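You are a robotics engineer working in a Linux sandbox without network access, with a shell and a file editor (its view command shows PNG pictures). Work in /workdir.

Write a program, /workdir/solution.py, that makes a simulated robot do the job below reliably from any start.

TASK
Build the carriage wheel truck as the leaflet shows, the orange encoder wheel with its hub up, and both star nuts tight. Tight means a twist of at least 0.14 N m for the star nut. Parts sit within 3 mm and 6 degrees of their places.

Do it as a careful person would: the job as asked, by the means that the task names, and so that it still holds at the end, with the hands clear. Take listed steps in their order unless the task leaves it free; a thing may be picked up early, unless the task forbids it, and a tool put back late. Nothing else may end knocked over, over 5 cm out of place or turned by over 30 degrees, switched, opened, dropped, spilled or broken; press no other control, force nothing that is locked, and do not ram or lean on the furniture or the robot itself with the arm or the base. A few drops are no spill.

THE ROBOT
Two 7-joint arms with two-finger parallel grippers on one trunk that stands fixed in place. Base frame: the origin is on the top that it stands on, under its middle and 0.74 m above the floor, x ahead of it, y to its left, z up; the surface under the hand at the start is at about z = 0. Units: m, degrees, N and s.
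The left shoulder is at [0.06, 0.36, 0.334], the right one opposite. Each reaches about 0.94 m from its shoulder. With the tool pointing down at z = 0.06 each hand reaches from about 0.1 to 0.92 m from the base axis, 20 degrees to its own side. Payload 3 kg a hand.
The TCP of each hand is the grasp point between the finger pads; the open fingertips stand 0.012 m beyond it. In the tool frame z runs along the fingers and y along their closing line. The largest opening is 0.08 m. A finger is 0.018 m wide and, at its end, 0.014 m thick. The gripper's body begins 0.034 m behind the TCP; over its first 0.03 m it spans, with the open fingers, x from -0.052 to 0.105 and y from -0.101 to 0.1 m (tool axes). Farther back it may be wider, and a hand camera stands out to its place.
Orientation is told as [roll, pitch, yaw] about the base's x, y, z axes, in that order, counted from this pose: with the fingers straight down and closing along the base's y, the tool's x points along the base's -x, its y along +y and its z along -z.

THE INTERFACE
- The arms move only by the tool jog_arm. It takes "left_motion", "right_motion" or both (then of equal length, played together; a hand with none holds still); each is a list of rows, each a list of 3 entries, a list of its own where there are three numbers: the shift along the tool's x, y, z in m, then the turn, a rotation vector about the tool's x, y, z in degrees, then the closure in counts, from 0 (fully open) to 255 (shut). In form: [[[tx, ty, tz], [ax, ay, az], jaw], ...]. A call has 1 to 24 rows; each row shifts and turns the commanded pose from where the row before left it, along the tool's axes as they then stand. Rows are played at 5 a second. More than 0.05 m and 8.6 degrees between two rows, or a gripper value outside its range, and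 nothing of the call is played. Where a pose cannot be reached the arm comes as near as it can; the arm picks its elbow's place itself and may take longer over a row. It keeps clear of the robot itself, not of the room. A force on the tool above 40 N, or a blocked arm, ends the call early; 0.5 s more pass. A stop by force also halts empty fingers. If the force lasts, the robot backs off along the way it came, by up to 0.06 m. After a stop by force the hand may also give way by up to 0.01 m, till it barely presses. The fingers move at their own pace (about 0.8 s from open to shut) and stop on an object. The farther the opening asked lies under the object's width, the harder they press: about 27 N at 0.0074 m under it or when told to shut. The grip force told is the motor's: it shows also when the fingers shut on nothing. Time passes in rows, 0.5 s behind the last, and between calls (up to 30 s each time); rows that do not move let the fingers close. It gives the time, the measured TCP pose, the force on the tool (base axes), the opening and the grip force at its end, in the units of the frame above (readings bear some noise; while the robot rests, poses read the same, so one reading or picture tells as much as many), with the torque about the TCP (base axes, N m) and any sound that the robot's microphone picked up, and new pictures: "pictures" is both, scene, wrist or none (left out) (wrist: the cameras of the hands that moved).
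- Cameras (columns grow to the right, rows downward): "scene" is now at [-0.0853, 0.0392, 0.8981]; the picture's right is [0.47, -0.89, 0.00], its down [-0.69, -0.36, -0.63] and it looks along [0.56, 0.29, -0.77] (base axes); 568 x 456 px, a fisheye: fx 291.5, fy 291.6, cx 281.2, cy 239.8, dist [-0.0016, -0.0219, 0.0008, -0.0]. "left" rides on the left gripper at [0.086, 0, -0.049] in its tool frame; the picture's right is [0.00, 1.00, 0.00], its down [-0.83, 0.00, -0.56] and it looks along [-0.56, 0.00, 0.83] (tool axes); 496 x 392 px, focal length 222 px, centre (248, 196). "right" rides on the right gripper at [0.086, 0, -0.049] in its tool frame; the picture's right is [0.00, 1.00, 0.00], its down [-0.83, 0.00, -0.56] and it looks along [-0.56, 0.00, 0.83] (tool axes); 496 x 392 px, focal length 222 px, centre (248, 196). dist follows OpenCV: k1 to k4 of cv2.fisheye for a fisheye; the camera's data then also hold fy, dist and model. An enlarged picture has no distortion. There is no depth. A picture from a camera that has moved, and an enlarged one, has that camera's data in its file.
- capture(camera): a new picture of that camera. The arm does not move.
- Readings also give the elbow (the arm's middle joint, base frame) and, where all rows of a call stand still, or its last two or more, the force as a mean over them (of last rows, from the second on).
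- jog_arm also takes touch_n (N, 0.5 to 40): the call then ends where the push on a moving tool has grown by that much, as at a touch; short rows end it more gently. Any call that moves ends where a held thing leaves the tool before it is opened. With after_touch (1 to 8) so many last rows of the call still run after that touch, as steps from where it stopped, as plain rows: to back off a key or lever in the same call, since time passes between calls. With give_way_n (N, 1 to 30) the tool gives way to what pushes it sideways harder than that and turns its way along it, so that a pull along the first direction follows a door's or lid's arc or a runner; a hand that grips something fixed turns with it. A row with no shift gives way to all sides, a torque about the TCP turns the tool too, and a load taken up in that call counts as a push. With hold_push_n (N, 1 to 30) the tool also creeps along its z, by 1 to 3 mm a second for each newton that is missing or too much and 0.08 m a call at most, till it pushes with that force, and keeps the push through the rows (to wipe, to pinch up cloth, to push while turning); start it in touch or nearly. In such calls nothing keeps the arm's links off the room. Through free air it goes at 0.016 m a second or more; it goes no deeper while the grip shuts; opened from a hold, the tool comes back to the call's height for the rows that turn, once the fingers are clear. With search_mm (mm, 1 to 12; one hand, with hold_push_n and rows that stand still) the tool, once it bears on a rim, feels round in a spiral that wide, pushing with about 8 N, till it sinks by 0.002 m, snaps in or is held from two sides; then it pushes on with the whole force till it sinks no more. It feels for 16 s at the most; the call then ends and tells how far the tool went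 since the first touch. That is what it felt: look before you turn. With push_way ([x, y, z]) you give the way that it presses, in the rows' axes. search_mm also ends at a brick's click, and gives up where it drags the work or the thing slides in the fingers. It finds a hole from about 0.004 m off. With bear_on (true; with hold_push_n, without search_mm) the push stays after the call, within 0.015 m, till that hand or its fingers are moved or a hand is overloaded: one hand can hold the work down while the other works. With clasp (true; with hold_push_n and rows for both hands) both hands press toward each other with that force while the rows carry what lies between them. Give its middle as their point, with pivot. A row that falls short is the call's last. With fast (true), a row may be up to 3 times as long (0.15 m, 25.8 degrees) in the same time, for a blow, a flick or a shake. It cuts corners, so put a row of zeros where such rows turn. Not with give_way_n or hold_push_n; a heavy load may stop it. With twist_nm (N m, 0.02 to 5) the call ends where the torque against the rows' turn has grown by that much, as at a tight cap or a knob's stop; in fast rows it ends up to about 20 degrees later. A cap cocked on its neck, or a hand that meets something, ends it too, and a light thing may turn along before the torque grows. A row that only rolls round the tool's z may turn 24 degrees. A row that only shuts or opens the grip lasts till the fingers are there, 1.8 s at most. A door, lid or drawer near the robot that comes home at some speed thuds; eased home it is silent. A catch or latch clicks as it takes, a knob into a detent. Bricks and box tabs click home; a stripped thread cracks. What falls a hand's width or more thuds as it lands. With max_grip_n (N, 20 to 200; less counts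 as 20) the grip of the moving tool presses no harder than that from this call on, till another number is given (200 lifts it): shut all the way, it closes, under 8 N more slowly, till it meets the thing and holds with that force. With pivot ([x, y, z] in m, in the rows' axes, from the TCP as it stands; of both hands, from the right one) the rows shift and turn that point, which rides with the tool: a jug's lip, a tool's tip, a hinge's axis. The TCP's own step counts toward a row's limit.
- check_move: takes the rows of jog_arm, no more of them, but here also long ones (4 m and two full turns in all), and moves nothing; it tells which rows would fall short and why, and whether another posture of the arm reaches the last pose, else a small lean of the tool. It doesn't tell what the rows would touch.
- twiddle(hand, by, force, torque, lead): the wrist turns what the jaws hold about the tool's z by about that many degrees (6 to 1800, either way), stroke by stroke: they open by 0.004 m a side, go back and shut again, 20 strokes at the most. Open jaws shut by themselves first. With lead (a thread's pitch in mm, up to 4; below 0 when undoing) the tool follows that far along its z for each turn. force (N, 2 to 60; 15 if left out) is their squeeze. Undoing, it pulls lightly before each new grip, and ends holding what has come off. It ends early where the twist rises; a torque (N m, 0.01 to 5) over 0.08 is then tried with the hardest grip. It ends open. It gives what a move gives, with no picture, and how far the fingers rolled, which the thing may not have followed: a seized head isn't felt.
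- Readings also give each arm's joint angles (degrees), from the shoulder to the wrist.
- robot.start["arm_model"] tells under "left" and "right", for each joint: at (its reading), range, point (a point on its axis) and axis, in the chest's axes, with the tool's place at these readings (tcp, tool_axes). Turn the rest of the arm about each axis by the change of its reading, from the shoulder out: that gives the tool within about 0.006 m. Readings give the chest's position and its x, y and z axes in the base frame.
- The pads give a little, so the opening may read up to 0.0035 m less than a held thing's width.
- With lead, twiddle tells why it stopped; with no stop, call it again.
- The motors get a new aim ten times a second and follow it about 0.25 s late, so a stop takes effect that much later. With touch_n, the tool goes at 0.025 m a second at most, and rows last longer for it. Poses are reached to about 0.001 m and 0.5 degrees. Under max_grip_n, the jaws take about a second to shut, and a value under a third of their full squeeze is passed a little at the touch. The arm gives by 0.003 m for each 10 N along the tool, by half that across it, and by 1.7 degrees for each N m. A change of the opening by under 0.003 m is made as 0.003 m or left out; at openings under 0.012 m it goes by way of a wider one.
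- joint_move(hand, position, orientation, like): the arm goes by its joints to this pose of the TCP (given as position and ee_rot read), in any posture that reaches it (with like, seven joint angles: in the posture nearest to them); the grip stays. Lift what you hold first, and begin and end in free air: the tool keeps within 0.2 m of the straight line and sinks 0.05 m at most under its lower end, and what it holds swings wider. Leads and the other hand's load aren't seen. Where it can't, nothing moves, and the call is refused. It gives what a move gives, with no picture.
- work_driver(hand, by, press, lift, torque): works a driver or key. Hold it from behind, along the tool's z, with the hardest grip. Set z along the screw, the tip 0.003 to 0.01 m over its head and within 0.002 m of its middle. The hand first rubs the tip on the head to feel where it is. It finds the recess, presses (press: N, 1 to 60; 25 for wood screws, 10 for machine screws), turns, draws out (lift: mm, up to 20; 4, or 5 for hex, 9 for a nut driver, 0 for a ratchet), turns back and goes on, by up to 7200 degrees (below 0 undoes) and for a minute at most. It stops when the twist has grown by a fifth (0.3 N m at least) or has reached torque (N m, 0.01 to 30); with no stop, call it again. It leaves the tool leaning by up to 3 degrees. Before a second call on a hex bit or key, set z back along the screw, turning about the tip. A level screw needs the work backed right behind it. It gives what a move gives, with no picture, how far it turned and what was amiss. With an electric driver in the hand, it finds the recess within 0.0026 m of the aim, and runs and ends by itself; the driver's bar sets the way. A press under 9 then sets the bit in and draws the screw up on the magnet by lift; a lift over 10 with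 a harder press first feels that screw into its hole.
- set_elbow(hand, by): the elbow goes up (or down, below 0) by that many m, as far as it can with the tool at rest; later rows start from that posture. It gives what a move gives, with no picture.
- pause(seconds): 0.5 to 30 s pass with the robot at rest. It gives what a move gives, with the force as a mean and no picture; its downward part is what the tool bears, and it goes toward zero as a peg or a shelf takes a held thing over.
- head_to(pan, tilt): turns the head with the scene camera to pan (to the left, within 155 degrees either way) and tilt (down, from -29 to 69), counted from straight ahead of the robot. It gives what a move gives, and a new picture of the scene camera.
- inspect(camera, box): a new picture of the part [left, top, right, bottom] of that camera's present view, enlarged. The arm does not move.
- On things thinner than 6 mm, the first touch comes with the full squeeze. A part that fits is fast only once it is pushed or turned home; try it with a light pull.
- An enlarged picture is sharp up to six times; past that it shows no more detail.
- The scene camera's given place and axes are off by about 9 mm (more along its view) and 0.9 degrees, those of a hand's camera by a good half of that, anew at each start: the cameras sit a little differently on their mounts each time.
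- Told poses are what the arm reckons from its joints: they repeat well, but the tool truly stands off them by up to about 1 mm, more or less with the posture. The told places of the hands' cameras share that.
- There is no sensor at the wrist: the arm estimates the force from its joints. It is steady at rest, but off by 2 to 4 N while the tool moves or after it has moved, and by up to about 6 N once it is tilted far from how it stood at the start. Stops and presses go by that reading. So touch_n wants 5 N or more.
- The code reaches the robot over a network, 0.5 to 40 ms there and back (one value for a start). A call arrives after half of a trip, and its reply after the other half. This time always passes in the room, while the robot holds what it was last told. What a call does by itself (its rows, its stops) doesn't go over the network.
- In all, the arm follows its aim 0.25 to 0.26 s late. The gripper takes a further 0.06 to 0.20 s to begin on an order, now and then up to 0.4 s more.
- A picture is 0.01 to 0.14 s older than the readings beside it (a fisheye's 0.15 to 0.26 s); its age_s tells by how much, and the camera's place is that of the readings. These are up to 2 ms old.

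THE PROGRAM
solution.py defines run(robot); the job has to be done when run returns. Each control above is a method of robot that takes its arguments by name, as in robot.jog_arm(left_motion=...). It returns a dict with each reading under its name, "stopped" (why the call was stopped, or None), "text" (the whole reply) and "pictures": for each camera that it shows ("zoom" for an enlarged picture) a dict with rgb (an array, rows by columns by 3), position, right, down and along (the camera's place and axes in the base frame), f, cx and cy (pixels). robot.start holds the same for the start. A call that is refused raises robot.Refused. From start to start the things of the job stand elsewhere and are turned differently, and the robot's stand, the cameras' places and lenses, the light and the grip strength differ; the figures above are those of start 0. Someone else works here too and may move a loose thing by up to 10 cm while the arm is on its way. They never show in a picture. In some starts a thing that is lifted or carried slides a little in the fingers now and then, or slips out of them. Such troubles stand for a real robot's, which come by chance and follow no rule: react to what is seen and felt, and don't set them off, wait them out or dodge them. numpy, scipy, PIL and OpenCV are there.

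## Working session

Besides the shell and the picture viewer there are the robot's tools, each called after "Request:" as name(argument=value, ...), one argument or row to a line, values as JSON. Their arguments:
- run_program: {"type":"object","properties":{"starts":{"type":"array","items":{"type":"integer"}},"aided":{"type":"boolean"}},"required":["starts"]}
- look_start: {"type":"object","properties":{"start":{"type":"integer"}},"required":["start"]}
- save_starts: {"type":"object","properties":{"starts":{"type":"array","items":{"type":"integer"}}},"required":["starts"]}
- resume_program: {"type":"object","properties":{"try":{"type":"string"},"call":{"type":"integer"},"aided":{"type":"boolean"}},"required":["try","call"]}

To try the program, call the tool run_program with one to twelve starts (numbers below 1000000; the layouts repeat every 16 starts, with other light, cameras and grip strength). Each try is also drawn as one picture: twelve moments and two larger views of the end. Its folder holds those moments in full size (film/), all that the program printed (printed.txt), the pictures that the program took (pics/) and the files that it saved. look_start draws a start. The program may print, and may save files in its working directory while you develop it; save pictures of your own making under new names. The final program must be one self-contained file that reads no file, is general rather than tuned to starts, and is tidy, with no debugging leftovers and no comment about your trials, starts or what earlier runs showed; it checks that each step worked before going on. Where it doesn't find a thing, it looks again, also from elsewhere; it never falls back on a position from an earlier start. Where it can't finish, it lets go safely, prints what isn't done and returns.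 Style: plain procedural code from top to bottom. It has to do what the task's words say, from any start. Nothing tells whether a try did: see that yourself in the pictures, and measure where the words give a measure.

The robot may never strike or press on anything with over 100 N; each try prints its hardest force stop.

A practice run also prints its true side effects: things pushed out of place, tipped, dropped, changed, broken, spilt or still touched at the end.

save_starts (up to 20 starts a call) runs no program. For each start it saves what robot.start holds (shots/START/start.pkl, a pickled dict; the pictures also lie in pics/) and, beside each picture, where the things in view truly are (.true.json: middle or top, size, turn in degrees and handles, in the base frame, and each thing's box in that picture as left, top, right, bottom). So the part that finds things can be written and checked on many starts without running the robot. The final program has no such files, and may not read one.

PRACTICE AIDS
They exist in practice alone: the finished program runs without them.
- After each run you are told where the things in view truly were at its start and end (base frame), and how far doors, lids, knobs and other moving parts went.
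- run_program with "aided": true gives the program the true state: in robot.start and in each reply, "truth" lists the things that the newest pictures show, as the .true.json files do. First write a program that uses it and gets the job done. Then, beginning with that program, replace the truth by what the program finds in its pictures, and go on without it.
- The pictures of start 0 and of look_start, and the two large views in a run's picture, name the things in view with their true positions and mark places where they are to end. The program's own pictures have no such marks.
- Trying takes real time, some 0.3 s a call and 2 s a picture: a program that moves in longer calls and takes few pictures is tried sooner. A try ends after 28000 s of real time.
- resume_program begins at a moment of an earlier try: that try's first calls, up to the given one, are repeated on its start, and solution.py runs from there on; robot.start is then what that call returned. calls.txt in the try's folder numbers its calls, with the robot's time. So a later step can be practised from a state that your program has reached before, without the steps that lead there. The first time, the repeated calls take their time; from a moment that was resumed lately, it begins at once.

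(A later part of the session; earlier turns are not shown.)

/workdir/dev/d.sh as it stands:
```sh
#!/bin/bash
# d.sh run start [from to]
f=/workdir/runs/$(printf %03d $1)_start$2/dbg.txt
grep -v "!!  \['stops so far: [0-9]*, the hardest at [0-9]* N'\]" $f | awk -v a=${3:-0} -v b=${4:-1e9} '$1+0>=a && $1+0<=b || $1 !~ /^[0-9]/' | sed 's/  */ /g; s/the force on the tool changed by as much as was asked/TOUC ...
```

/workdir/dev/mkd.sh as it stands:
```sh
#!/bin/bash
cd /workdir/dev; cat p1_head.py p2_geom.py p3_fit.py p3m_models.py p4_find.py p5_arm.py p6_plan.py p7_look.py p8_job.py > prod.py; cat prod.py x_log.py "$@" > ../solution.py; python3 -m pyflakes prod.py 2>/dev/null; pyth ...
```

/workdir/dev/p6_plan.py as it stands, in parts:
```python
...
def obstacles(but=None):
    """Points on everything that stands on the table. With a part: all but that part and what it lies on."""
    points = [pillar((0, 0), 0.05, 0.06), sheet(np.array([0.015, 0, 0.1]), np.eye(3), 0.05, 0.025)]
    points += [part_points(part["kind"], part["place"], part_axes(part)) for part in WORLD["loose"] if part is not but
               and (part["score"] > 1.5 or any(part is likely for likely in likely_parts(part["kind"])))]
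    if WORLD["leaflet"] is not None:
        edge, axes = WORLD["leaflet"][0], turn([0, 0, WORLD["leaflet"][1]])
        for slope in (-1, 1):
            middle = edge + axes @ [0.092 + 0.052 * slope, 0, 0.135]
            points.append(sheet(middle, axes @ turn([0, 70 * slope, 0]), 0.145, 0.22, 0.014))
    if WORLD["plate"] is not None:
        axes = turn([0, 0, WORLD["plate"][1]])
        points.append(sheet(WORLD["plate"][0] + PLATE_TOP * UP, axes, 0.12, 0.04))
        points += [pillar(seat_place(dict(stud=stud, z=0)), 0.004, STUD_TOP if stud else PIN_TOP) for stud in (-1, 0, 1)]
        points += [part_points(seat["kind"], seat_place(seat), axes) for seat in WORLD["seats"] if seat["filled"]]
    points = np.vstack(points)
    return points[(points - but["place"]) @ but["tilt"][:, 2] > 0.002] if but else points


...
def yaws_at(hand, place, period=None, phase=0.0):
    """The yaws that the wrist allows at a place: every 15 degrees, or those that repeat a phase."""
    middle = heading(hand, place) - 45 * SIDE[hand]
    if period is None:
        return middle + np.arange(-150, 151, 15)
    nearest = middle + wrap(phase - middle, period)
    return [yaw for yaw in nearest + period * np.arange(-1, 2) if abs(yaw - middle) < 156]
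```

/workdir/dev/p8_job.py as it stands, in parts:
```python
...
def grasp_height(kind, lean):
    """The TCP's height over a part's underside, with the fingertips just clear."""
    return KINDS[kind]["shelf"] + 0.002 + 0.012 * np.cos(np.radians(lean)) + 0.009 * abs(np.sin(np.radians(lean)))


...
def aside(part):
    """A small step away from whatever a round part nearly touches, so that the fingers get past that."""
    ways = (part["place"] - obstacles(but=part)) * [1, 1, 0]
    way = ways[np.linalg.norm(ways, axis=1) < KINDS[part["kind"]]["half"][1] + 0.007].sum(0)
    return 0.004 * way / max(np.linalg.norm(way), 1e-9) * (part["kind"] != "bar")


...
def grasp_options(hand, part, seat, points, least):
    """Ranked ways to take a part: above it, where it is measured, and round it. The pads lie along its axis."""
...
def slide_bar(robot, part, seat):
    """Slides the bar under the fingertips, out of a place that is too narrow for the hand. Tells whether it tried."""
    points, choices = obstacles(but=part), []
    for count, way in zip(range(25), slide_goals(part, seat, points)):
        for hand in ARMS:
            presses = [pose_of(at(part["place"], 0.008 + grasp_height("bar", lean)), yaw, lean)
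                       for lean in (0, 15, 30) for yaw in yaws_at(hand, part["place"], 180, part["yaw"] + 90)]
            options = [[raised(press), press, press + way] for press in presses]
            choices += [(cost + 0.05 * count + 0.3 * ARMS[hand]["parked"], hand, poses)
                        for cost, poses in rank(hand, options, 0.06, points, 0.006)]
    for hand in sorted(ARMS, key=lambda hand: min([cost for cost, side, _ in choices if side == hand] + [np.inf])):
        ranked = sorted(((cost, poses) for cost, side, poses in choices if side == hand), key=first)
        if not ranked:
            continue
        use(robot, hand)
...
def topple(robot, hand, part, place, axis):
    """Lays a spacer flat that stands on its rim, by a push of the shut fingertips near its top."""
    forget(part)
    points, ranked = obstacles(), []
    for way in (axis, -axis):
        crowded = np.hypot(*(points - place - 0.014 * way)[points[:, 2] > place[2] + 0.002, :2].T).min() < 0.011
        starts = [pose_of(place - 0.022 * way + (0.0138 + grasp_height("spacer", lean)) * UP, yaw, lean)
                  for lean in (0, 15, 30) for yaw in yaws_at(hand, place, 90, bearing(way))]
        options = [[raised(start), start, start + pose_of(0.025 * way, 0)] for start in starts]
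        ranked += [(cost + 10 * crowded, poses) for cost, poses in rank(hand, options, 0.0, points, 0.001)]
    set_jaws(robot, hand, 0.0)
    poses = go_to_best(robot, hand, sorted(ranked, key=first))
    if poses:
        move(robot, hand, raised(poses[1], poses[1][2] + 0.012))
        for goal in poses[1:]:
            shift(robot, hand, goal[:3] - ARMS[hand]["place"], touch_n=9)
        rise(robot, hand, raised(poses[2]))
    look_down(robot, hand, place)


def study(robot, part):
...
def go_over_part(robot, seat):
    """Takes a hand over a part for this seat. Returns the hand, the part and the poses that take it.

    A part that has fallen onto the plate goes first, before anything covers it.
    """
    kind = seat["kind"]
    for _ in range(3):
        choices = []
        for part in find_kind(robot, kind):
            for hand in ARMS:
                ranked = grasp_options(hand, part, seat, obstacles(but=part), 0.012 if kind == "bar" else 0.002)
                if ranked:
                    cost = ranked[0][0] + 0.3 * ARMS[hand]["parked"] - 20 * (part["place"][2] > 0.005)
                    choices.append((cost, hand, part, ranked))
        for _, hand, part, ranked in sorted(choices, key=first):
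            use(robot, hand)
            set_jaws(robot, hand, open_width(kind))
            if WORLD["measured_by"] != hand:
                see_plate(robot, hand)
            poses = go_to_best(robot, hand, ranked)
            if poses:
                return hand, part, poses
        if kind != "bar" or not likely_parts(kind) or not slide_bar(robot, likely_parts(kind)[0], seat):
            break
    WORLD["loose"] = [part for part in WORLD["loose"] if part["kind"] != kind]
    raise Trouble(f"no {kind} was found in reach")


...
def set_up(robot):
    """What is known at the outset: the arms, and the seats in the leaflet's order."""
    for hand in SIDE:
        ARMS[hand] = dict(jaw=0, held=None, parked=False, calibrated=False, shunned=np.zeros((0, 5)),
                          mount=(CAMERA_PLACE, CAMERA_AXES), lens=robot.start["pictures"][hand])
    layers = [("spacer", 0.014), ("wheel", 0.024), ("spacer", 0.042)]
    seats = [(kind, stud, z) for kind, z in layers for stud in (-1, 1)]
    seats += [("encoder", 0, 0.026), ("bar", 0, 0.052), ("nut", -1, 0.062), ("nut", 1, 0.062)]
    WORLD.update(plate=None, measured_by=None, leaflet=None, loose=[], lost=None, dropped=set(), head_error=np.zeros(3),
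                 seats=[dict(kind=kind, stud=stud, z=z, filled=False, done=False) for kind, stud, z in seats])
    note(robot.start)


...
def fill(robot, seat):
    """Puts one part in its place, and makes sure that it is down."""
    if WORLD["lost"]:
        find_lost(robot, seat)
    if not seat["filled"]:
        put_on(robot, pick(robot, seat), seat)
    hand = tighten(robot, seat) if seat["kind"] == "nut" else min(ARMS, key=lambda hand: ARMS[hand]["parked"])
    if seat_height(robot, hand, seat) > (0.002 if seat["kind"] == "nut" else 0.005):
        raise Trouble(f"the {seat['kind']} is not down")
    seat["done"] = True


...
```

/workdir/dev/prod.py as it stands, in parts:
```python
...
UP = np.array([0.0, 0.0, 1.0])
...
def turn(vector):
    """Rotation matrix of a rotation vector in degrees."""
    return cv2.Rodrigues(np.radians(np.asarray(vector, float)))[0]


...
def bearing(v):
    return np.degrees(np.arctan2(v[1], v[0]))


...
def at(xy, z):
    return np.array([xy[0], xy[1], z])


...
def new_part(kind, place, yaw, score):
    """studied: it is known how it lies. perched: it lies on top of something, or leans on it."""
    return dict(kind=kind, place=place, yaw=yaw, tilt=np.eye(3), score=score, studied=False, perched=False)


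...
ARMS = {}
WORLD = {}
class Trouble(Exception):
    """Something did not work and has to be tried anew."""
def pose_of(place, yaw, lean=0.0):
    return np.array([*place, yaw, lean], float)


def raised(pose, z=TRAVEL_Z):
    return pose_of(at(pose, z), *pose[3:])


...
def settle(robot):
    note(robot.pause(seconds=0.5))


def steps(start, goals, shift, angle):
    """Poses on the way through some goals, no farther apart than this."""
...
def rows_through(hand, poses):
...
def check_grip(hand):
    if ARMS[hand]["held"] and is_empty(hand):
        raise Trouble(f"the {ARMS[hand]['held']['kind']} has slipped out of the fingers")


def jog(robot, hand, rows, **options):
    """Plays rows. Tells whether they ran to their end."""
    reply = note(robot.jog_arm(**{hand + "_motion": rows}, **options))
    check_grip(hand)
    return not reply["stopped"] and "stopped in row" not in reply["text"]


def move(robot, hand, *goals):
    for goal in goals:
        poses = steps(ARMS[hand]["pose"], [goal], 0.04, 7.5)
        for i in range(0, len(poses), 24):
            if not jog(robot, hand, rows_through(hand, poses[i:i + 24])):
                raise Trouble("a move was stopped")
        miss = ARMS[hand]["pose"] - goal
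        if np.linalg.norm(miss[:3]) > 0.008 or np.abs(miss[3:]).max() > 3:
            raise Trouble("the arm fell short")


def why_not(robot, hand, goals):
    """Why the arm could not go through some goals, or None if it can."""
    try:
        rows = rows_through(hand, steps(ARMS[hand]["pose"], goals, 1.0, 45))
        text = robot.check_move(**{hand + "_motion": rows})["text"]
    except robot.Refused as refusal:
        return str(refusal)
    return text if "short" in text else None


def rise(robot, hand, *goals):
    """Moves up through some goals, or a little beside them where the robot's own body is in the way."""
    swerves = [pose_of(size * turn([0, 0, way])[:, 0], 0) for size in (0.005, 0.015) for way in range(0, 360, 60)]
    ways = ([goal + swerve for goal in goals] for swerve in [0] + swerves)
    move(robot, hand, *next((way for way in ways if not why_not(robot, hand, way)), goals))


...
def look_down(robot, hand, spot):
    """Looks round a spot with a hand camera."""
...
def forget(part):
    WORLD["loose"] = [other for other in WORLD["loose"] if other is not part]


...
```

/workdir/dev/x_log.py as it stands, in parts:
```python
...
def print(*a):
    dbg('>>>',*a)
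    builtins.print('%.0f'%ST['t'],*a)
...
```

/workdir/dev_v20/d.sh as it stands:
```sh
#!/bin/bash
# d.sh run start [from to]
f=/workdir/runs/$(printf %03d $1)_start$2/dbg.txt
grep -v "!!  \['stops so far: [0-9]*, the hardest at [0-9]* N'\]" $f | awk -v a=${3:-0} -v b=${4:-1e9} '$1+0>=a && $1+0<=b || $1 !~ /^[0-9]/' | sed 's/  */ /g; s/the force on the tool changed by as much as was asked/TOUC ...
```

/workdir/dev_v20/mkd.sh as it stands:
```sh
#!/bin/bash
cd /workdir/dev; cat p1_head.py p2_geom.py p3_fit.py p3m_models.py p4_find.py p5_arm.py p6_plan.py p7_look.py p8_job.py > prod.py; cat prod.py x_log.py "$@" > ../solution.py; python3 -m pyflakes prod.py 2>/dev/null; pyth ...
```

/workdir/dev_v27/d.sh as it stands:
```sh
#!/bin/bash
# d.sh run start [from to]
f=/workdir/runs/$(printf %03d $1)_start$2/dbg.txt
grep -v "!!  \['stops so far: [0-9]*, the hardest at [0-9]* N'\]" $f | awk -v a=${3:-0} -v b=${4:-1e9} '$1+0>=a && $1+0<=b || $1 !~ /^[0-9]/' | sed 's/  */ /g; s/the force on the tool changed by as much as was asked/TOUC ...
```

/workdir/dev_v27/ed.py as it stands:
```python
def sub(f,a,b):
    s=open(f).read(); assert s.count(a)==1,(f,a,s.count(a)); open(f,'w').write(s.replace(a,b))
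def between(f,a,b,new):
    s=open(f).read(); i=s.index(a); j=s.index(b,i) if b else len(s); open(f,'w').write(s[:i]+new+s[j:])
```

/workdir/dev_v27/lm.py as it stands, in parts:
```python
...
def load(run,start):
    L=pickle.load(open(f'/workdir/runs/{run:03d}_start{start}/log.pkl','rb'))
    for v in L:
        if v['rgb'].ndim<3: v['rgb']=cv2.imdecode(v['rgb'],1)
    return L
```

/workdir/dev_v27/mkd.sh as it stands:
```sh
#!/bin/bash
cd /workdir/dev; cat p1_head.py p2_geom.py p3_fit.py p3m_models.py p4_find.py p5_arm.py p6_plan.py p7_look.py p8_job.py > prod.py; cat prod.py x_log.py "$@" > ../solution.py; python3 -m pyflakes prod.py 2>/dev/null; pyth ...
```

```bash
cd /workdir/dev; W=170 ./d.sh 30 45 462 490 | head -24; echo;  W=170 ./d.sh 30 45 520 560 | grep -E "stock|stud|part|>>>" | head -14; echo; W=170 ./d.sh 30 45 636 660 | head -14; echo; W=170 ./d.sh 30 38 672 730 | grep -E "stock|stud|>>>|!!|held" | head -24
```

```text
 463.5 #487 goto left [440.4 190.3 13.8 y-54.0 l0.0] of 49 checks 44 elbows [[15, 32, 64], [5, -32, 66]]
 464.5 #489 stock 100 spa(439,191)3.1
 464.5 #490 part True spacer [440.4 189.76 -0.05] -2.6 v101 sh 0.96
 467.8 #494 part True spacer [440.29 190.15 0.37] -2.6 v102 sh 1.00
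 467.8 #494 aim [-0.29 -0.45 -1.07]
 472.1 #498 held True [ 0.78 0.03 13.56] lean 0.1 skew -0.00 w 0.0168 v103 sh 0.98
 473.6 #501 !! ['row 1 (left hand): the held thing left the tool; the commanded pose is now the measured one'] [('[439.6 190.0 59.0 y-54.0 l0.2]', 0.0, [-0.4, -1.3, 0.0])
 473.6 #501 >>> Trouble: the spacer has slipped out of the fingers.
 473.6 #501 recover
 476.7 #505 fill ('spacer', -1)
 476.7 #505 find_lost ('spacer', -1)
 476.7 #505 look_down left
 479.2 #507 goto left [439.8 189.7 220.0 y5.8 l15.0] of 84 checks 47 elbows [[11, 35, 66], [5, -32, 66]]
 480.2 #510 stock 105 nut(309,348)2.6 spa(493,246)2.3
 480.2 #510 pick ('spacer', -1)
 480.2 #510 look_about
 480.2 #510 study ('spacer', '')
 484.5 #512 goto left [492.8 245.7 220.0 y-59.8 l15.0] of 84 checks 48 elbows [[13, 34, 65], [5, -32, 66]]
 485.5 #514 topple left ('spacer', '')
 488.5 #517 goto left [494.0 242.8 27.7 y-71.8 l0.0] of 6 checks 49 elbows [[17, 33, 64], [4, -32, 66]]

 523.1 #546 part True spacer [496.3 234.1 0.36] -1.8 v113 sh 1.00
 554.6 #583 >>> Trouble: no spacer was found in reach.

 640.2 #661 held True [ 0.47 0.03 12.77] lean -0.1 skew -0.00 w 0.0171 v134 sh 0.97
 642.0 #664 put_on left ('spacer', 1)
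 642.0 #664 thread_on left ('spacer', 1)
 643.4 #666 !! ['heard: thud', 'row 4 (left hand): the held thing left the tool; the commanded pose is now the measured one'] [('[398.4 96.9 120.9 y-38.1 l0.0]', 0.0, [-0
 643.4 #666 >>> Trouble: the spacer has slipped out of the fingers.
 643.4 #666 recover
 645.5 #668 fill ('spacer', 1)
 645.5 #668 find_lost ('spacer', 1)
 645.5 #668 look_down left
 647.2 #670 goto left [398.6 97.0 220.0 y-67.8 l15.0] of 84 checks 72 elbows [[10, 32, 66], [5, -31, 66]]
 648.2 #673 stock 136 spa(432,103)2.5
 648.2 #673 pick ('spacer', 1)
 648.2 #673 look_about
 648.2 #673 study ('spacer', '')

 675.5 #709 held True [ 0.27 0.13 13.32] lean 0.0 skew -0.11 w 0.0257 v139 sh 0.97
 679.5 #714 !! ['heard: thud', 'row 9 (left hand): the held thing left the tool; the commanded pose is now the measured one'] [('[355.3 -83.6 120.1 y-86.5 l0.2]', 0.0, [1
 679.5 #714 >>> Trouble: the bar has slipped out of the fingers.
 683.8 #721 stock 141 nut(330,-384)2.2 bar(369,-31)4.3
 683.8 #721 study ('bar', '')
 687.1 #725 studied bar [370.07 -29.69 0.09] up [ 0. -0. 1.] False v142 1.00 1.00 1.00 0.96 0.62
 696.6 #730 stock 143 spa(312,-142)4.2 bar(370,-31)4.0
 699.8 #733 !! ['row 4 (left hand): TOUCH'] [('[371.6 -29.9 22.4 y-170.9 l-0.1]', 0.06, [2.2, -1.4, 0.9])]
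 714.8 #745 stock 146 bar(427,-71)3.1
 722.6 #754 held True [-0.3 0.11 13.74] lean -0.0 skew -0.00 w 0.0257 v149 sh 0.99
 724.3 #757 !! ['row 2 (left hand): the held thing left the tool; the commanded pose is now the measured one'] [('[427.8 -70.2 119.7 y-52.0 l-0.2]', 0.0, [1.9, -1.4, -1.2
 724.3 #757 >>> Trouble: the bar has slipped out of the fingers.
 729.0 #764 stock 151 bar(428,-71)3.7
 729.0 #764 study ('bar', '')
```

```bash
cd /workdir/dev; python3 - <<'EOF'
import json
L=json.load(open('layouts.json'))
for k in ('4','7'):
    print([ (t['centre'],t.get('size'),t.get('turn'),t.get('yaw')) for t in L[k] if 'leaflet' in t['name']])
print([t for t in L['4'] if 'leaflet' in t['name']])
EOF
grep -E "studied" ../runs/030_start36/dbg.txt | tail -3; grep -E "studied" ../runs/030_start39/dbg.txt | sed -n '1p;60,64p'; W=170 ./d.sh 30 42 677 700 | grep -E "stock|stud|goto"; W=170 ./d.sh 30 45 523 556 | grep -v look_about | head -24
```

```text
[([0.555, -0.04, 0.133], [0.42, 0.193, 0.265], None, -94.0)]
[([0.568, 0.163, 0.133], [0.42, 0.193, 0.265], None, -95.0)]
[{'name': 'leaflet', 'centre': [0.555, -0.04, 0.133], 'size': [0.42, 0.193, 0.265], 'yaw': -94.0, 'tilt': 0, 'foot_top_z': [0.0, 0.265], 'box': [138, 120, 496, 392]}]
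 574.8 #574     studied spacer [461.47 144.29  -0.13] up [-0. -0.  1.] False v101 1.00 1.00 1.00 1.00 0.99
 598.9 #590     studied spacer [461.23 144.02  -0.07] up [-0.  0.  1.] False v102 0.95 0.99 1.00 0.95 0.82
 621.3 #606     studied spacer [460.57 143.67  -0.16] up [ 0. -0.  1.] False v103 0.79 0.95 0.95 0.95 0.99
  62.8 #63     studied spacer [451.9  85.7   0. ] up [0. 0. 1.] False v12 
 681.7 #769 goto left [343.8 61.6 220.0 y-106.4 l15.0] of 84 checks 141 elbows [[-2, 25, 63], [-3, -38, 65]]
 682.7 #772 stock 140 nut(531,-116)2.9 bar(340,58)1.2
 682.7 #772 study ('bar', '')
 687.4 #774 goto left [340.2 58.2 220.0 y-17.1 l15.0] of 84 checks 142 elbows [[-2, 20, 60], [-3, -38, 65]]
 688.4 #776 studied bar [342.39 59.51 27.37] up [ 0.22 -0.12 0.97] True v141 0.54 0.82 0.94 0.62 0.61
 698.1 #787 stock 141 nut(531,-122)2.8 nut(340,341)2.7 nut(19,-508)1.0
 523.1 #546 part True spacer [496.3 234.1 0.36] -1.8 v113 sh 1.00
 524.9 #548 aim [-0.4 0. -0.06]
 529.2 #552 held True [ 0.87 0.04 13.7 ] lean 0.0 skew -0.00 w 0.0171 v114 sh 0.97
 531.0 #555 put_on left ('spacer', -1)
 531.0 #555 thread_on left ('spacer', -1)
 534.3 #557 goto left [273.1 -103.5 59.5 y-95.3 l0.0] of 21 checks 56 elbows [[13, 22, 62], [4, -32, 66]]
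 535.3 #559 held True [ 0.74 0.03 13.85] lean -0.1 skew -0.00 w 0.0171 v115 sh 0.97
 537.2 #562 held True [ 0.71 0.03 13.86] lean -0.1 skew -0.00 w 0.0171 v116 sh 0.97
 537.2 #563 stays True [-0.02 -0.86 0.31] v117 sh 0.56
 544.4 #571 aim [ 0.21 -0.14 -0.16]
 545.5 #572 lowered [273.1 -103.4 83.3 y-95.2 l0.0] to 83.5
 546.6 #574 held True [ 0.67 -0.04 13.85] lean -0.3 skew -0.00 w 0.0171 v118 sh 0.95
 548.4 #575 lowered [272.8 -102.9 59.8 y-95.2 l0.0] to 59.5
 548.4 #575 let_go left
 553.6 #580 goto left [215.6 -27.1 135.0 y-177.9 l0.0] of 60 checks 58 elbows [[9, 28, 65], [4, -32, 66]]
 554.6 #582 plate left [270.24 -22.61 0.61] 92.09 v119 sh 0.56 0.54
 554.6 #583 seat spacer -0.61 v120 sh 0.75
 554.6 #583 fill ('spacer', 1)
 554.6 #583 pick ('spacer', 1)
 554.6 #583 >>> Trouble: no spacer was found in reach.
 554.6 #583 recover
```

```bash
cd /workdir/dev; cat > e32.py <<'EOF'
from ed import *
between('p5_arm.py','def move(robot, hand, *goals):','def why_not(','''def move(robot, hand, *goals):
    """Moves in straight lines through some goals."""
    for goal in goals:
        poses = steps(ARMS[hand]["pose"], [goal], 0.04, 7.5)
        if not jog(robot, hand, rows_through(hand, poses[:24])):
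            raise Trouble("a move was stopped")
        miss = ARMS[hand]["pose"] - poses[:24][-1]
        if np.linalg.norm(miss[:3]) > 0.008 or np.abs(miss[3:]).max() > 3:
            raise Trouble("the arm fell short")
        if len(poses) > 24:
            move(robot, hand, goal)


''')
sub('p5_arm.py','''    reply = note(robot.jog_arm(**{hand + "_motion": rows}, **options))
    check_grip(hand)
''','''    reply = note(robot.jog_arm(**{hand + "_motion": rows}, **options))
    if "left the tool" in reply["text"]:
        settle(robot)
    check_grip(hand)
''')
sub('p6_plan.py','''[0.092 + 0.052 * slope, 0, 0.135]''','''[0.092 + 0.052 * slope + WORLD["leeway"], 0, 0.135]''')
sub('p8_job.py','''    WORLD["loose"] = [part for part in WORLD["loose"] if part["kind"] != kind]
''','''    WORLD["loose"] = [part for part in WORLD["loose"] if part["kind"] != kind]
    WORLD["leeway"] = min(WORLD["leeway"] + 0.005, 0.015)
''')
sub('p8_job.py','''    A part that has fallen onto the plate goes first, before anything covers it.
''','''    A part that has fallen onto the plate goes first, before anything covers it. Where no part
    is in reach, the hand may go a little nearer to the leaflet the next time.
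''')
sub('p8_job.py','''    seat["done"] = True
''','''    seat["done"], WORLD["leeway"] = True, 0.0
''')
sub('p8_job.py','''    WORLD.update(plate=None, measured_by=None, leaflet=None, loose=[], lost=None, dropped=set(), head_error=np.zeros(3),
''','''    WORLD.update(plate=None, measured_by=None, leaflet=None, leeway=0.0, head_error=np.zeros(3),
                 loose=[], lost=None, dropped=set(),
''')
sub('p8_job.py','''            for hand in ARMS:
                ranked = grasp_options(hand, part, seat, obstacles(but=part), 0.012 if kind == "bar" else 0.002)
''','''            least = 0.012 if kind == "bar" and part["place"][2] < 0.003 else 0.002
            for hand in ARMS:
                ranked = grasp_options(hand, part, seat, obstacles(but=part), least)
''')
sub('p8_job.py','''    forget(part)
    points, ranked = obstacles(), []
''','''    points, offset, ranked = obstacles(but=part), aside(part), []
''')
sub('p8_job.py','''        crowded = np.hypot(*(points - place - 0.014 * way)[points[:, 2] > place[2] + 0.002, :2].T).min() < 0.011
        starts = [pose_of(place - 0.022 * way + (0.0138 + grasp_height("spacer", lean)) * UP, yaw, lean)
                  for lean in (0, 15, 30) for yaw in yaws_at(hand, place, 90, bearing(way))]
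''','''        crowded = np.hypot(*(points - place - 0.014 * way)[:, :2].T).min() < 0.009
        starts = [pose_of(place + offset - 0.024 * way + (0.0138 + grasp_height("spacer", lean)) * UP, yaw, lean)
                  for lean in (0, 15, 30, 45) for phase in (0, 90) for yaw in yaws_at(hand, place, 180, bearing(way) + phase)]
''')
sub('p8_job.py','''start + pose_of(0.025 * way, 0)]''','''start + pose_of(0.027 * way, 0)]''')
sub('p8_job.py','''        rise(robot, hand, raised(poses[2]))
    look_down(robot, hand, place)
''','''        rise(robot, hand, raised(poses[2]))
        forget(part)
        look_down(robot, hand, place)
''')
EOF
python3 e32.py; ./mkd.sh; cat > t_plan.py <<'EOF'
import os;os.environ['OMP_NUM_THREADS']='1'
exec(open('prod.py').read())
class R: start=dict(pictures=dict(left=None,right=None))
note=lambda r:r
set_up(R)
for s in WORLD['seats'][:5]: s['filled']=True
for name,plate,lf,p in (('36',((0.295,0.107,0),88),((0.555,-0.04),-4),(0.461,0.144,0)),('39',((0.267,0.057,0),92),((0.568,0.163),-5),(0.4525,0.085,0))):
    WORLD['plate']=(np.array(plate[0]),plate[1]);WORLD['leaflet']=(at(lf[0],0)-turn([0,0,lf[1]])[:,0]*0.092,lf[1])
    part=new_part('spacer',np.array(p),0,3);WORLD['loose']=[part]
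    for lw in (0,.005,.01,.015):
        WORLD['leeway']=lw
        print(name,lw,aside(part).round(4),[(h,[(round(c,1),o[-1][3:].round().tolist()) for c,o in grasp_options(h,part,WORLD['seats'][5],obstacles(but=part),0.002)[:3]]) for h in ARMS])
EOF
python3 t_plan.py
```

```text
1677 prod.py
36 0 [-0.0038  0.0012  0.    ] [('left', []), ('right', [])]
36 0.005 [-0.004  -0.0002  0.    ] [('left', [(np.float64(10.5), [-178.0, 45.0]), (np.float64(10.6), [-177.0, 45.0]), (np.float64(10.8), [-193.0, 45.0])]), ('right', [(np.float64(10.5), [171.0, 45.0]), (np.float64(11.1), [183.0, 45.0])])]
36 0.01 [0. 0. 0.] [('left', [(np.float64(9.8), [-180.0, 45.0]), (np.float64(10.1), [-178.0, 45.0]), (np.float64(10.4), [-193.0, 45.0])]), ('right', [(np.float64(10.0), [171.0, 45.0]), (np.float64(10.2), [180.0, 45.0]), (np.float64(11.3), [186.0, 45.0])])]
36 0.015 [0. 0. 0.] [('left', [(np.float64(7.8), [-180.0, 45.0]), (np.float64(8.1), [-178.0, 45.0]), (np.float64(8.4), [-193.0, 45.0])]), ('right', [(np.float64(8.1), [180.0, 45.0]), (np.float64(8.1), [171.0, 45.0]), (np.float64(9.4), [186.0, 45.0])])]
39 0 [-0.0039  0.0009  0.    ] [('left', [(np.float64(10.8), [-185.0, 45.0])]), ('right', [])]
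39 0.005 [0. 0. 0.] [('left', [(np.float64(10.4), [-185.0, 45.0])]), ('right', [])]
39 0.01 [0. 0. 0.] [('left', [(np.float64(8.4), [-185.0, 45.0]), (np.float64(9.2), [-180.0, 45.0]), (np.float64(10.7), [-170.0, 45.0])]), ('right', [(np.float64(9.4), [169.0, 45.0]), (np.float64(9.5), [180.0, 45.0]), (np.float64(10.1), [184.0, 45.0])])]
39 0.015 [0. 0. 0.] [('left', [(np.float64(6.7), [-185.0, 45.0]), (np.float64(7.0), [-180.0, 45.0]), (np.float64(8.9), [-170.0, 45.0])]), ('right', [(np.float64(7.3), [169.0, 45.0]), (np.float64(7.3), [180.0, 45.0]), (np.float64(8.1), [184.0, 45.0])])]
```

```bash
cd /workdir/dev; sed -i 's/KINDS\[part\["kind"\]\]\["half"\]\[1\] + 0.007\]/KINDS[part["kind"]]["half"][1] + 0.013]/' p8_job.py; ./mkd.sh; tail -5 ../solution.py | cut -c1-100
```

```text
1677 prod.py
    except Exception: DBG.append(traceback.format_exc());raise
    finally:
        builtins.print('real %.0f cpu %.0f pics %d checks %d calls %d elbow %.2f'%(time.time()-t0,ti
        for v in LOG: v['rgb']=cv2.imencode('.jpg',v['rgb'],[1,97,cv2.IMWRITE_JPEG_SAMPLING_FACTOR,c
        pickle.dump(LOG,open('log.pkl','wb'));open('dbg.txt','w').write('\n'.join(DBG)+'\n')
```

Request:
run_program(
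  starts=[48,49,50,51,52,53,54,55,56,57,58,59],
)

```text
start 48: the program ran to its end; ended at 1067 s after 939 calls; force stops 0; side effects: none; picture: runs/031_start48/film.png
truly, at the start (base frame, m): truck plate middle [0.318, 0.087, 0.038], turned -88.0 degrees; grooved wheel middle [0.435, 0.226, 0.009], turned 141.0 degrees; brass spacer middle [0.501, -0.175, 0.005], turned -76.0 degrees; grooved wheel middle [0.3, -0.136, 0.009], turned -40.0 degrees; encoder wheel middle [0.282, -0.368, 0.013], turned 124.0 degrees; keeper bar middle [0.446, -0.015, 0.005], turned 113.0 degrees; star nut middle [0.193, 0.124, 0.008], turned 74.0 degrees; star nut middle [0.139, 0.008, 0.008], turned -166.0 degrees; leaflet middle [0.619, 0.202, 0.133], turned -89.0 degrees
truly, at the end (base frame, m): truck plate middle [0.316, 0.089, 0.038], turned -90.0 degrees; brass spacer middle [0.316, 0.169, 0.047], turned 147.0 degrees; grooved wheel middle [0.316, 0.169, 0.033], turned 92.0 degrees; brass spacer middle [0.315, 0.01, 0.047], turned -46.0 degrees; grooved wheel middle [0.315, 0.01, 0.033], turned -30.0 degrees; encoder wheel middle [0.315, 0.089, 0.039], turned 134.0 degrees; keeper bar middle [0.315, 0.089, 0.057], turned 90.0 degrees; star nut middle [0.316, 0.169, 0.071], turned 139.0 degrees; star nut middle [0.315, 0.009, 0.071], turned 124.0 degrees
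90 Trouble: the spacer has slipped out of the fingers.
1067 The truck is built and both star nuts are tight.
real 1180 cpu 50 pics 176 checks 91 calls 939 elbow 0.37

start 49: the program ran to its end; ended at 1078 s after 950 calls; force stops 0; side effects: none; picture: runs/031_start49/film.png
truly, at the start (base frame, m): truck plate middle [0.259, -0.104, 0.038], turned 47.0 degrees; brass spacer middle [0.405, -0.156, 0.005], turned -43.0 degrees; grooved wheel middle [0.168, 0.067, 0.009], turned -2.0 degrees; brass spacer middle [0.456, -0.137, 0.005], turned 37.0 degrees; brass spacer middle [0.415, -0.23, 0.005], turned 14.0 degrees; grooved wheel middle [0.352, -0.293, 0.009], turned 151.0 degrees; encoder wheel middle [0.301, -0.412, 0.013], turned -66.0 degrees; keeper bar middle [0.441, 0.01, 0.005], turned -101.0 degrees; star nut middle [0.352, 0.18, 0.008], turned 168.0 degrees; star nut middle [0.25, -0.334, 0.008], turned -177.0 degrees; leaflet middle [0.647, -0.066, 0.133], turned -89.0 degrees
truly, at the end (base frame, m): truck plate middle [0.259, -0.103, 0.038], turned 47.0 degrees; grooved wheel middle [0.313, -0.045, 0.033], turned -53.0 degrees; grooved wheel middle [0.205, -0.162, 0.033], turned -170.0 degrees; keeper bar middle [0.259, -0.102, 0.057], turned -133.0 degrees; star nut middle [0.205, -0.162, 0.071], turned 95.0 degrees; star nut middle [0.313, -0.044, 0.071], turned -176.0 degrees; eyelet bar middle [0.42, 0.85, 0.014], turned -96.0 degrees
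164 Trouble: the wheel is no longer there.
192 Trouble: the wheel has slipped out of the fingers.
1078 The truck is built and both star nuts are tight.
real 1147 cpu 58 pics 177 checks 84 calls 950 elbow 0.41

start 50: the program ran to its end; ended at 1057 s after 906 calls; force stops 0; side effects: none; picture: runs/031_start50/film.png
truly, at the start (base frame, m): truck plate middle [0.281, 0.006, 0.038], turned -91.0 degrees; grooved wheel middle [0.188, 0.142, 0.009], turned 169.0 degrees; brass spacer middle [0.46, 0.106, 0.005], turned -50.0 degrees; grooved wheel middle [0.115, 0.038, 0.009], turned 149.0 degrees; encoder wheel middle [0.491, -0.345, 0.013], turned -157.0 degrees; keeper bar middle [0.373, -0.078, 0.005], turned 97.0 degrees; star nut middle [0.148, 0.209, 0.008], turned -163.0 degrees; star nut middle [0.264, -0.334, 0.008], turned -170.0 degrees; leaflet middle [0.626, 0.059, 0.133], turned -87.0 degrees
truly, at the end (base frame, m): truck plate middle [0.281, 0.006, 0.038], turned -91.0 degrees; grooved wheel middle [0.279, -0.073, 0.033], turned 146.0 degrees; grooved wheel middle [0.282, 0.086, 0.033], turned 120.0 degrees; encoder wheel middle [0.28, 0.006, 0.039], turned -100.0 degrees; keeper bar middle [0.281, 0.006, 0.057], turned 89.0 degrees; star nut middle [0.283, 0.086, 0.071], turned 180.0 degrees; star nut middle [0.279, -0.074, 0.071], turned -160.0 degrees
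1057 The truck is built and both star nuts are tight.
real 1136 cpu 50 pics 168 checks 86 calls 906 elbow 0.35

start 51: the program ran to its end; ended at 1241 s after 1144 calls; force stops 1, the hardest at 50 N; side effects: none; picture: runs/031_start51/film.png
truly, at the start (base frame, m): truck plate middle [0.175, 0.137, 0.038], turned -50.0 degrees; brass spacer middle [0.433, 0.075, 0.005], turned -69.0 degrees; grooved wheel middle [0.464, 0.422, 0.009], turned -115.0 degrees; brass spacer middle [0.423, 0.006, 0.005], turned -118.0 degrees; brass spacer middle [0.499, -0.016, 0.005], turned -173.0 degrees; grooved wheel middle [0.369, -0.143, 0.009], turned 156.0 degrees; encoder wheel middle [0.147, -0.185, 0.013], turned -91.0 degrees; keeper bar middle [0.438, 0.257, 0.005], turned -69.0 degrees; star nut middle [0.329, 0.126, 0.008], turned -162.0 degrees; star nut middle [0.23, -0.092, 0.008], turned 50.0 degrees; leaflet middle [0.646, 0.099, 0.133], turned -93.0 degrees
truly, at the end (base frame, m): truck plate middle [0.175, 0.137, 0.038], turned -50.0 degrees; brass spacer middle [0.326, 0.312, 0.005], turned 80.0 degrees; grooved wheel middle [0.227, 0.076, 0.033], turned 167.0 degrees; brass spacer middle [0.499, -0.016, 0.005], turned -173.0 degrees; grooved wheel middle [0.283, -0.019, 0.026], turned 118.0 degrees; encoder wheel middle [0.147, -0.185, 0.013], turned -91.0 degrees; keeper bar middle [0.438, 0.257, 0.005], turned -69.0 degrees; star nut middle [0.329, 0.126, 0.008], turned -162.0 degrees; star nut middle [0.23, -0.092, 0.008], turned 50.0 degrees
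217 Trouble: the spacer is not on its stud.
358 Trouble: the wheel has slipped out of the fingers.
508 Trouble: no wheel was found in reach.
589 Trouble: no wheel was found in reach.
650 Trouble: no wheel was found in reach.
735 Trouble: no wheel was found in reach.
812 Trouble: no wheel was found in reach.
897 Trouble: no wheel was found in reach.
983 Trouble: no wheel was found in reach.
1074 Trouble: no wheel was found in reach.
1154 Trouble: no wheel was found in reach.
1232 Trouble: no wheel was found in reach.
1241 Not done: wheel, spacer, spacer, encoder, bar, nut, nut.
real 980 cpu 182 pics 207 checks 273 calls 1144 elbow 0.42

start 52: the program ran to its end; ended at 1249 s after 1153 calls; force stops 0; side effects: none; picture: runs/031_start52/film.png
truly, at the start (base frame, m): truck plate middle [0.294, 0.107, 0.038], turned -92.0 degrees; grooved wheel middle [0.428, 0.263, 0.009], turned -57.0 degrees; grooved wheel middle [0.233, -0.112, 0.009], turned -14.0 degrees; encoder wheel middle [0.021, -0.228, 0.013], turned -81.0 degrees; keeper bar middle [0.342, -0.217, 0.005], turned -99.0 degrees; star nut middle [0.086, 0.138, 0.008], turned -134.0 degrees; star nut middle [0.139, -0.042, 0.008], turned -69.0 degrees; leaflet middle [0.555, -0.04, 0.133], turned -94.0 degrees
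truly, at the end (base frame, m): truck plate middle [0.295, 0.105, 0.038], turned -93.0 degrees; brass spacer middle [0.298, 0.184, 0.047], turned 75.0 degrees; grooved wheel middle [0.29, 0.025, 0.033], turned -98.0 degrees; grooved wheel middle [0.299, 0.184, 0.033], turned -29.0 degrees; encoder wheel middle [0.295, 0.105, 0.039], turned 79.0 degrees; keeper bar middle [0.295, 0.104, 0.057], turned -93.0 degrees; star nut middle [0.291, 0.025, 0.071], turned -146.0 degrees; star nut middle [0.298, 0.185, 0.071], turned -9.0 degrees
458 Trouble: the nut is no longer there.
1248 The truck is built and both star nuts are tight.
real 1401 cpu 62 pics 205 checks 118 calls 1153 elbow 0.38

start 53: the program ran to its end; ended at 992 s after 814 calls; force stops 0; side effects: none; picture: runs/031_start53/film.png
truly, at the start (base frame, m): truck plate middle [0.239, -0.049, 0.038], turned 91.0 degrees; brass spacer middle [0.315, -0.141, 0.005], turned 28.0 degrees; grooved wheel middle [0.497, 0.137, 0.009], turned -36.0 degrees; brass spacer middle [0.381, -0.211, 0.005], turned 86.0 degrees; brass spacer middle [0.348, -0.082, 0.005], turned -162.0 degrees; grooved wheel middle [0.281, -0.25, 0.009], turned 2.0 degrees; encoder wheel middle [0.409, -0.309, 0.013], turned -125.0 degrees; keeper bar middle [0.404, -0.019, 0.005], turned -89.0 degrees; star nut middle [0.3, 0.252, 0.008], turned -88.0 degrees; star nut middle [0.44, -0.191, 0.008], turned -120.0 degrees; leaflet middle [0.615, -0.153, 0.133], turned -79.0 degrees
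truly, at the end (base frame, m): truck plate middle [0.239, -0.049, 0.038], turned 91.0 degrees; brass spacer middle [0.239, 0.031, 0.019], turned -63.0 degrees; grooved wheel middle [0.24, -0.129, 0.033], turned -64.0 degrees; brass spacer middle [0.24, -0.129, 0.047], turned -121.0 degrees; grooved wheel middle [0.239, 0.031, 0.033], turned 25.0 degrees; encoder wheel middle [0.239, -0.049, 0.039], turned -70.0 degrees; keeper bar middle [0.239, -0.048, 0.057], turned -90.0 degrees; star nut middle [0.239, 0.031, 0.071], turned -92.0 degrees; star nut middle [0.24, -0.129, 0.071], turned -46.0 degrees; eyelet bar middle [0.42, 0.85, 0.014], turned -96.0 degrees
992 The truck is built and both star nuts are tight.
real 1156 cpu 51 pics 152 checks 64 calls 814 elbow 0.44

start 54: the program ran to its end; ended at 1387 s after 1298 calls; force stops 0; side effects: none; picture: runs/031_start54/film.png
truly, at the start (base frame, m): truck plate middle [0.3, -0.072, 0.038], turned -90.0 degrees; brass spacer middle [0.449, -0.157, 0.005], turned -98.0 degrees; grooved wheel middle [0.288, 0.133, 0.009], turned -64.0 degrees; brass spacer middle [0.491, -0.171, 0.005], turned -114.0 degrees; brass spacer middle [0.399, -0.106, 0.005], turned 53.0 degrees; grooved wheel middle [0.188, -0.126, 0.009], turned -113.0 degrees; encoder wheel middle [0.29, -0.32, 0.013], turned -85.0 degrees; keeper bar middle [0.463, 0.165, 0.005], turned 101.0 degrees; star nut middle [0.204, 0.198, 0.008], turned 128.0 degrees; star nut middle [0.324, -0.399, 0.008], turned 58.0 degrees; leaflet middle [0.649, -0.022, 0.133], turned -85.0 degrees
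truly, at the end (base frame, m): truck plate middle [0.298, -0.072, 0.038], turned -92.0 degrees; grooved wheel middle [0.295, -0.152, 0.033], turned -65.0 degrees; brass spacer middle [0.295, -0.153, 0.047], turned 151.0 degrees; grooved wheel middle [0.3, 0.008, 0.033], turned -170.0 degrees; encoder wheel middle [0.298, -0.072, 0.039], turned -18.0 degrees; keeper bar middle [0.298, -0.072, 0.057], turned 88.0 degrees; star nut middle [0.3, 0.008, 0.071], turned 109.0 degrees; star nut middle [0.295, -0.152, 0.071], turned 120.0 degrees; eyelet bar middle [0.42, 0.85, 0.014], turned -96.0 degrees
495 Trouble: the spacer is not on its stud.
578 Trouble: the spacer is not on its stud.
1387 The truck is built and both star nuts are tight.
real 1501 cpu 102 pics 238 checks 99 calls 1298 elbow 0.42

start 55: the program ran to its end; ended at 1043 s after 907 calls; force stops 0; side effects: none; picture: runs/031_start55/film.png
truly, at the start (base frame, m): truck plate middle [0.267, 0.057, 0.038], turned -88.0 degrees; grooved wheel middle [0.405, 0.44, 0.009], turned 46.0 degrees; grooved wheel middle [0.169, -0.041, 0.009], turned -80.0 degrees; encoder wheel middle [0.305, -0.339, 0.013], turned 39.0 degrees; keeper bar middle [0.374, 0.037, 0.005], turned 73.0 degrees; star nut middle [0.406, 0.19, 0.008], turned -80.0 degrees; star nut middle [0.445, -0.21, 0.008], turned 177.0 degrees; leaflet middle [0.568, 0.163, 0.133], turned -95.0 degrees
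truly, at the end (base frame, m): truck plate middle [0.264, 0.055, 0.038], turned -89.0 degrees; grooved wheel middle [0.265, -0.026, 0.033], turned -29.0 degrees; grooved wheel middle [0.262, 0.135, 0.033], turned -129.0 degrees; keeper bar middle [0.265, 0.055, 0.057], turned 91.0 degrees; star nut middle [0.263, 0.135, 0.071], turned -162.0 degrees; star nut middle [0.265, -0.025, 0.071], turned -169.0 degrees
80 Trouble: the arm fell short.
1043 The truck is built and both star nuts are tight.
real 1133 cpu 53 pics 158 checks 93 calls 907 elbow 0.43

start 56: the program ran to its end; ended at 1618 s after 1625 calls; force stops 2, the hardest at 40 N; side effects: none; picture: runs/031_start56/film.png
truly, at the start (base frame, m): truck plate middle [0.3, 0.101, 0.038], turned -90.0 degrees; grooved wheel middle [0.412, 0.187, 0.009], turned 69.0 degrees; grooved wheel middle [0.352, -0.199, 0.009], turned 165.0 degrees; encoder wheel middle [0.424, -0.01, 0.013], turned 16.0 degrees; keeper bar middle [0.088, 0.129, 0.005], turned -95.0 degrees; star nut middle [0.191, 0.119, 0.008], turned 143.0 degrees; star nut middle [0.229, -0.074, 0.008], turned -64.0 degrees; leaflet middle [0.624, 0.08, 0.133], turned -84.0 degrees
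truly, at the end (base frame, m): truck plate middle [0.301, 0.101, 0.038], turned -89.0 degrees; grooved wheel middle [0.302, 0.021, 0.033], turned -45.0 degrees; grooved wheel middle [0.299, 0.181, 0.033], turned -126.0 degrees; keeper bar middle [0.3, 0.1, 0.057], turned -89.0 degrees; star nut middle [0.3, 0.181, 0.071], turned 79.0 degrees; star nut middle [0.302, 0.021, 0.071], turned -66.0 degrees
993 Trouble: the bar does not go on.
1618 The truck is built and both star nuts are tight.
real 1669 cpu 61 pics 261 checks 119 calls 1625 elbow 0.40

start 57: the program ran to its end; ended at 1108 s after 946 calls; force stops 0; side effects: none; picture: runs/031_start57/film.png
truly, at the start (base frame, m): truck plate middle [0.293, -0.056, 0.038], turned -87.0 degrees; grooved wheel middle [0.4, -0.189, 0.009], turned 63.0 degrees; encoder wheel middle [0.322, -0.231, 0.013], turned -11.0 degrees; keeper bar middle [0.423, -0.035, 0.005], turned -81.0 degrees; star nut middle [0.331, 0.298, 0.008], turned 11.0 degrees; star nut middle [0.298, -0.325, 0.008], turned 99.0 degrees; leaflet middle [0.614, -0.065, 0.133], turned -75.0 degrees
truly, at the end (base frame, m): truck plate middle [0.292, -0.055, 0.038], turned -88.0 degrees; grooved wheel middle [0.294, -0.135, 0.033], turned 109.0 degrees; grooved wheel middle [0.29, 0.024, 0.033], turned -110.0 degrees; keeper bar middle [0.291, -0.054, 0.057], turned -88.0 degrees; star nut middle [0.295, -0.135, 0.071], turned 1.0 degrees; star nut middle [0.29, 0.025, 0.071], turned 112.0 degrees; eyelet bar middle [0.42, 0.85, 0.014], turned -96.0 degrees
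267 Trouble: the spacer has slipped out of the fingers.
1108 The truck is built and both star nuts are tight.
real 1202 cpu 59 pics 168 checks 100 calls 946 elbow 0.42

start 58: the program ran to its end; ended at 1083 s after 1052 calls; force stops 0; side effects: none; picture: runs/031_start58/film.png
truly, at the start (base frame, m): truck plate middle [0.341, 0.097, 0.038], turned -7.0 degrees; grooved wheel middle [0.416, 0.275, 0.009], turned -35.0 degrees; grooved wheel middle [0.224, -0.278, 0.009], turned -158.0 degrees; encoder wheel middle [0.106, 0.077, 0.013], turned -75.0 degrees; keeper bar middle [0.423, -0.078, 0.005], turned 75.0 degrees; star nut middle [0.346, 0.347, 0.008], turned -166.0 degrees; star nut middle [0.532, -0.121, 0.008], turned -126.0 degrees; leaflet middle [0.66, 0.209, 0.133], turned -92.0 degrees
truly, at the end (base frame, m): 
488 Trouble: the nut is not to be seen.
715 Trouble: the nut has slipped out of the fingers.
739 Trouble: the nut is no longer there.
752 Trouble: the nut is no longer there.
884 Trouble: the nut has slid too far in the fingers.
909 Trouble: the nut is no longer there.
950 Trouble: the nut has slid too far in the fingers.
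978 Trouble: no nut was found in reach.
1010 Trouble: the nut is no longer there.
1044 Trouble: the nut has slid too far in the fingers.
1075 Trouble: the nut is no longer there.
1083 Not done: nut.
real 1084 cpu 109 pics 200 checks 108 calls 1052 elbow 0.35

start 59: the program ran to its end; ended at 1003 s after 856 calls; force stops 0; side effects: none; picture: runs/031_start59/film.png
truly, at the start (base frame, m): truck plate middle [0.258, 0.038, 0.038], turned -94.0 degrees; brass spacer middle [0.366, -0.039, 0.005], turned 44.0 degrees; grooved wheel middle [0.113, 0.213, 0.009], turned 134.0 degrees; brass spacer middle [0.493, 0.041, 0.005], turned -111.0 degrees; brass spacer middle [0.553, -0.241, 0.005], turned 118.0 degrees; grooved wheel middle [0.35, -0.243, 0.009], turned 60.0 degrees; encoder wheel middle [0.156, -0.09, 0.013], turned 41.0 degrees; keeper bar middle [0.434, 0.096, 0.005], turned 100.0 degrees; star nut middle [0.211, 0.208, 0.008], turned 91.0 degrees; star nut middle [0.439, -0.055, 0.008], turned 11.0 degrees; leaflet middle [0.648, 0.014, 0.133], turned -94.0 degrees
truly, at the end (base frame, m): truck plate middle [0.258, 0.038, 0.038], turned -94.0 degrees; grooved wheel middle [0.265, 0.118, 0.033], turned -64.0 degrees; brass spacer middle [0.265, 0.117, 0.047], turned -34.0 degrees; grooved wheel middle [0.252, -0.043, 0.033], turned 96.0 degrees; keeper bar middle [0.257, 0.037, 0.057], turned 86.0 degrees; star nut middle [0.252, -0.042, 0.071], turned 104.0 degrees; star nut middle [0.264, 0.117, 0.071], turned -8.0 degrees
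1003 The truck is built and both star nuts are tight.
real 1085 cpu 48 pics 158 checks 101 calls 856 elbow 0.44
```

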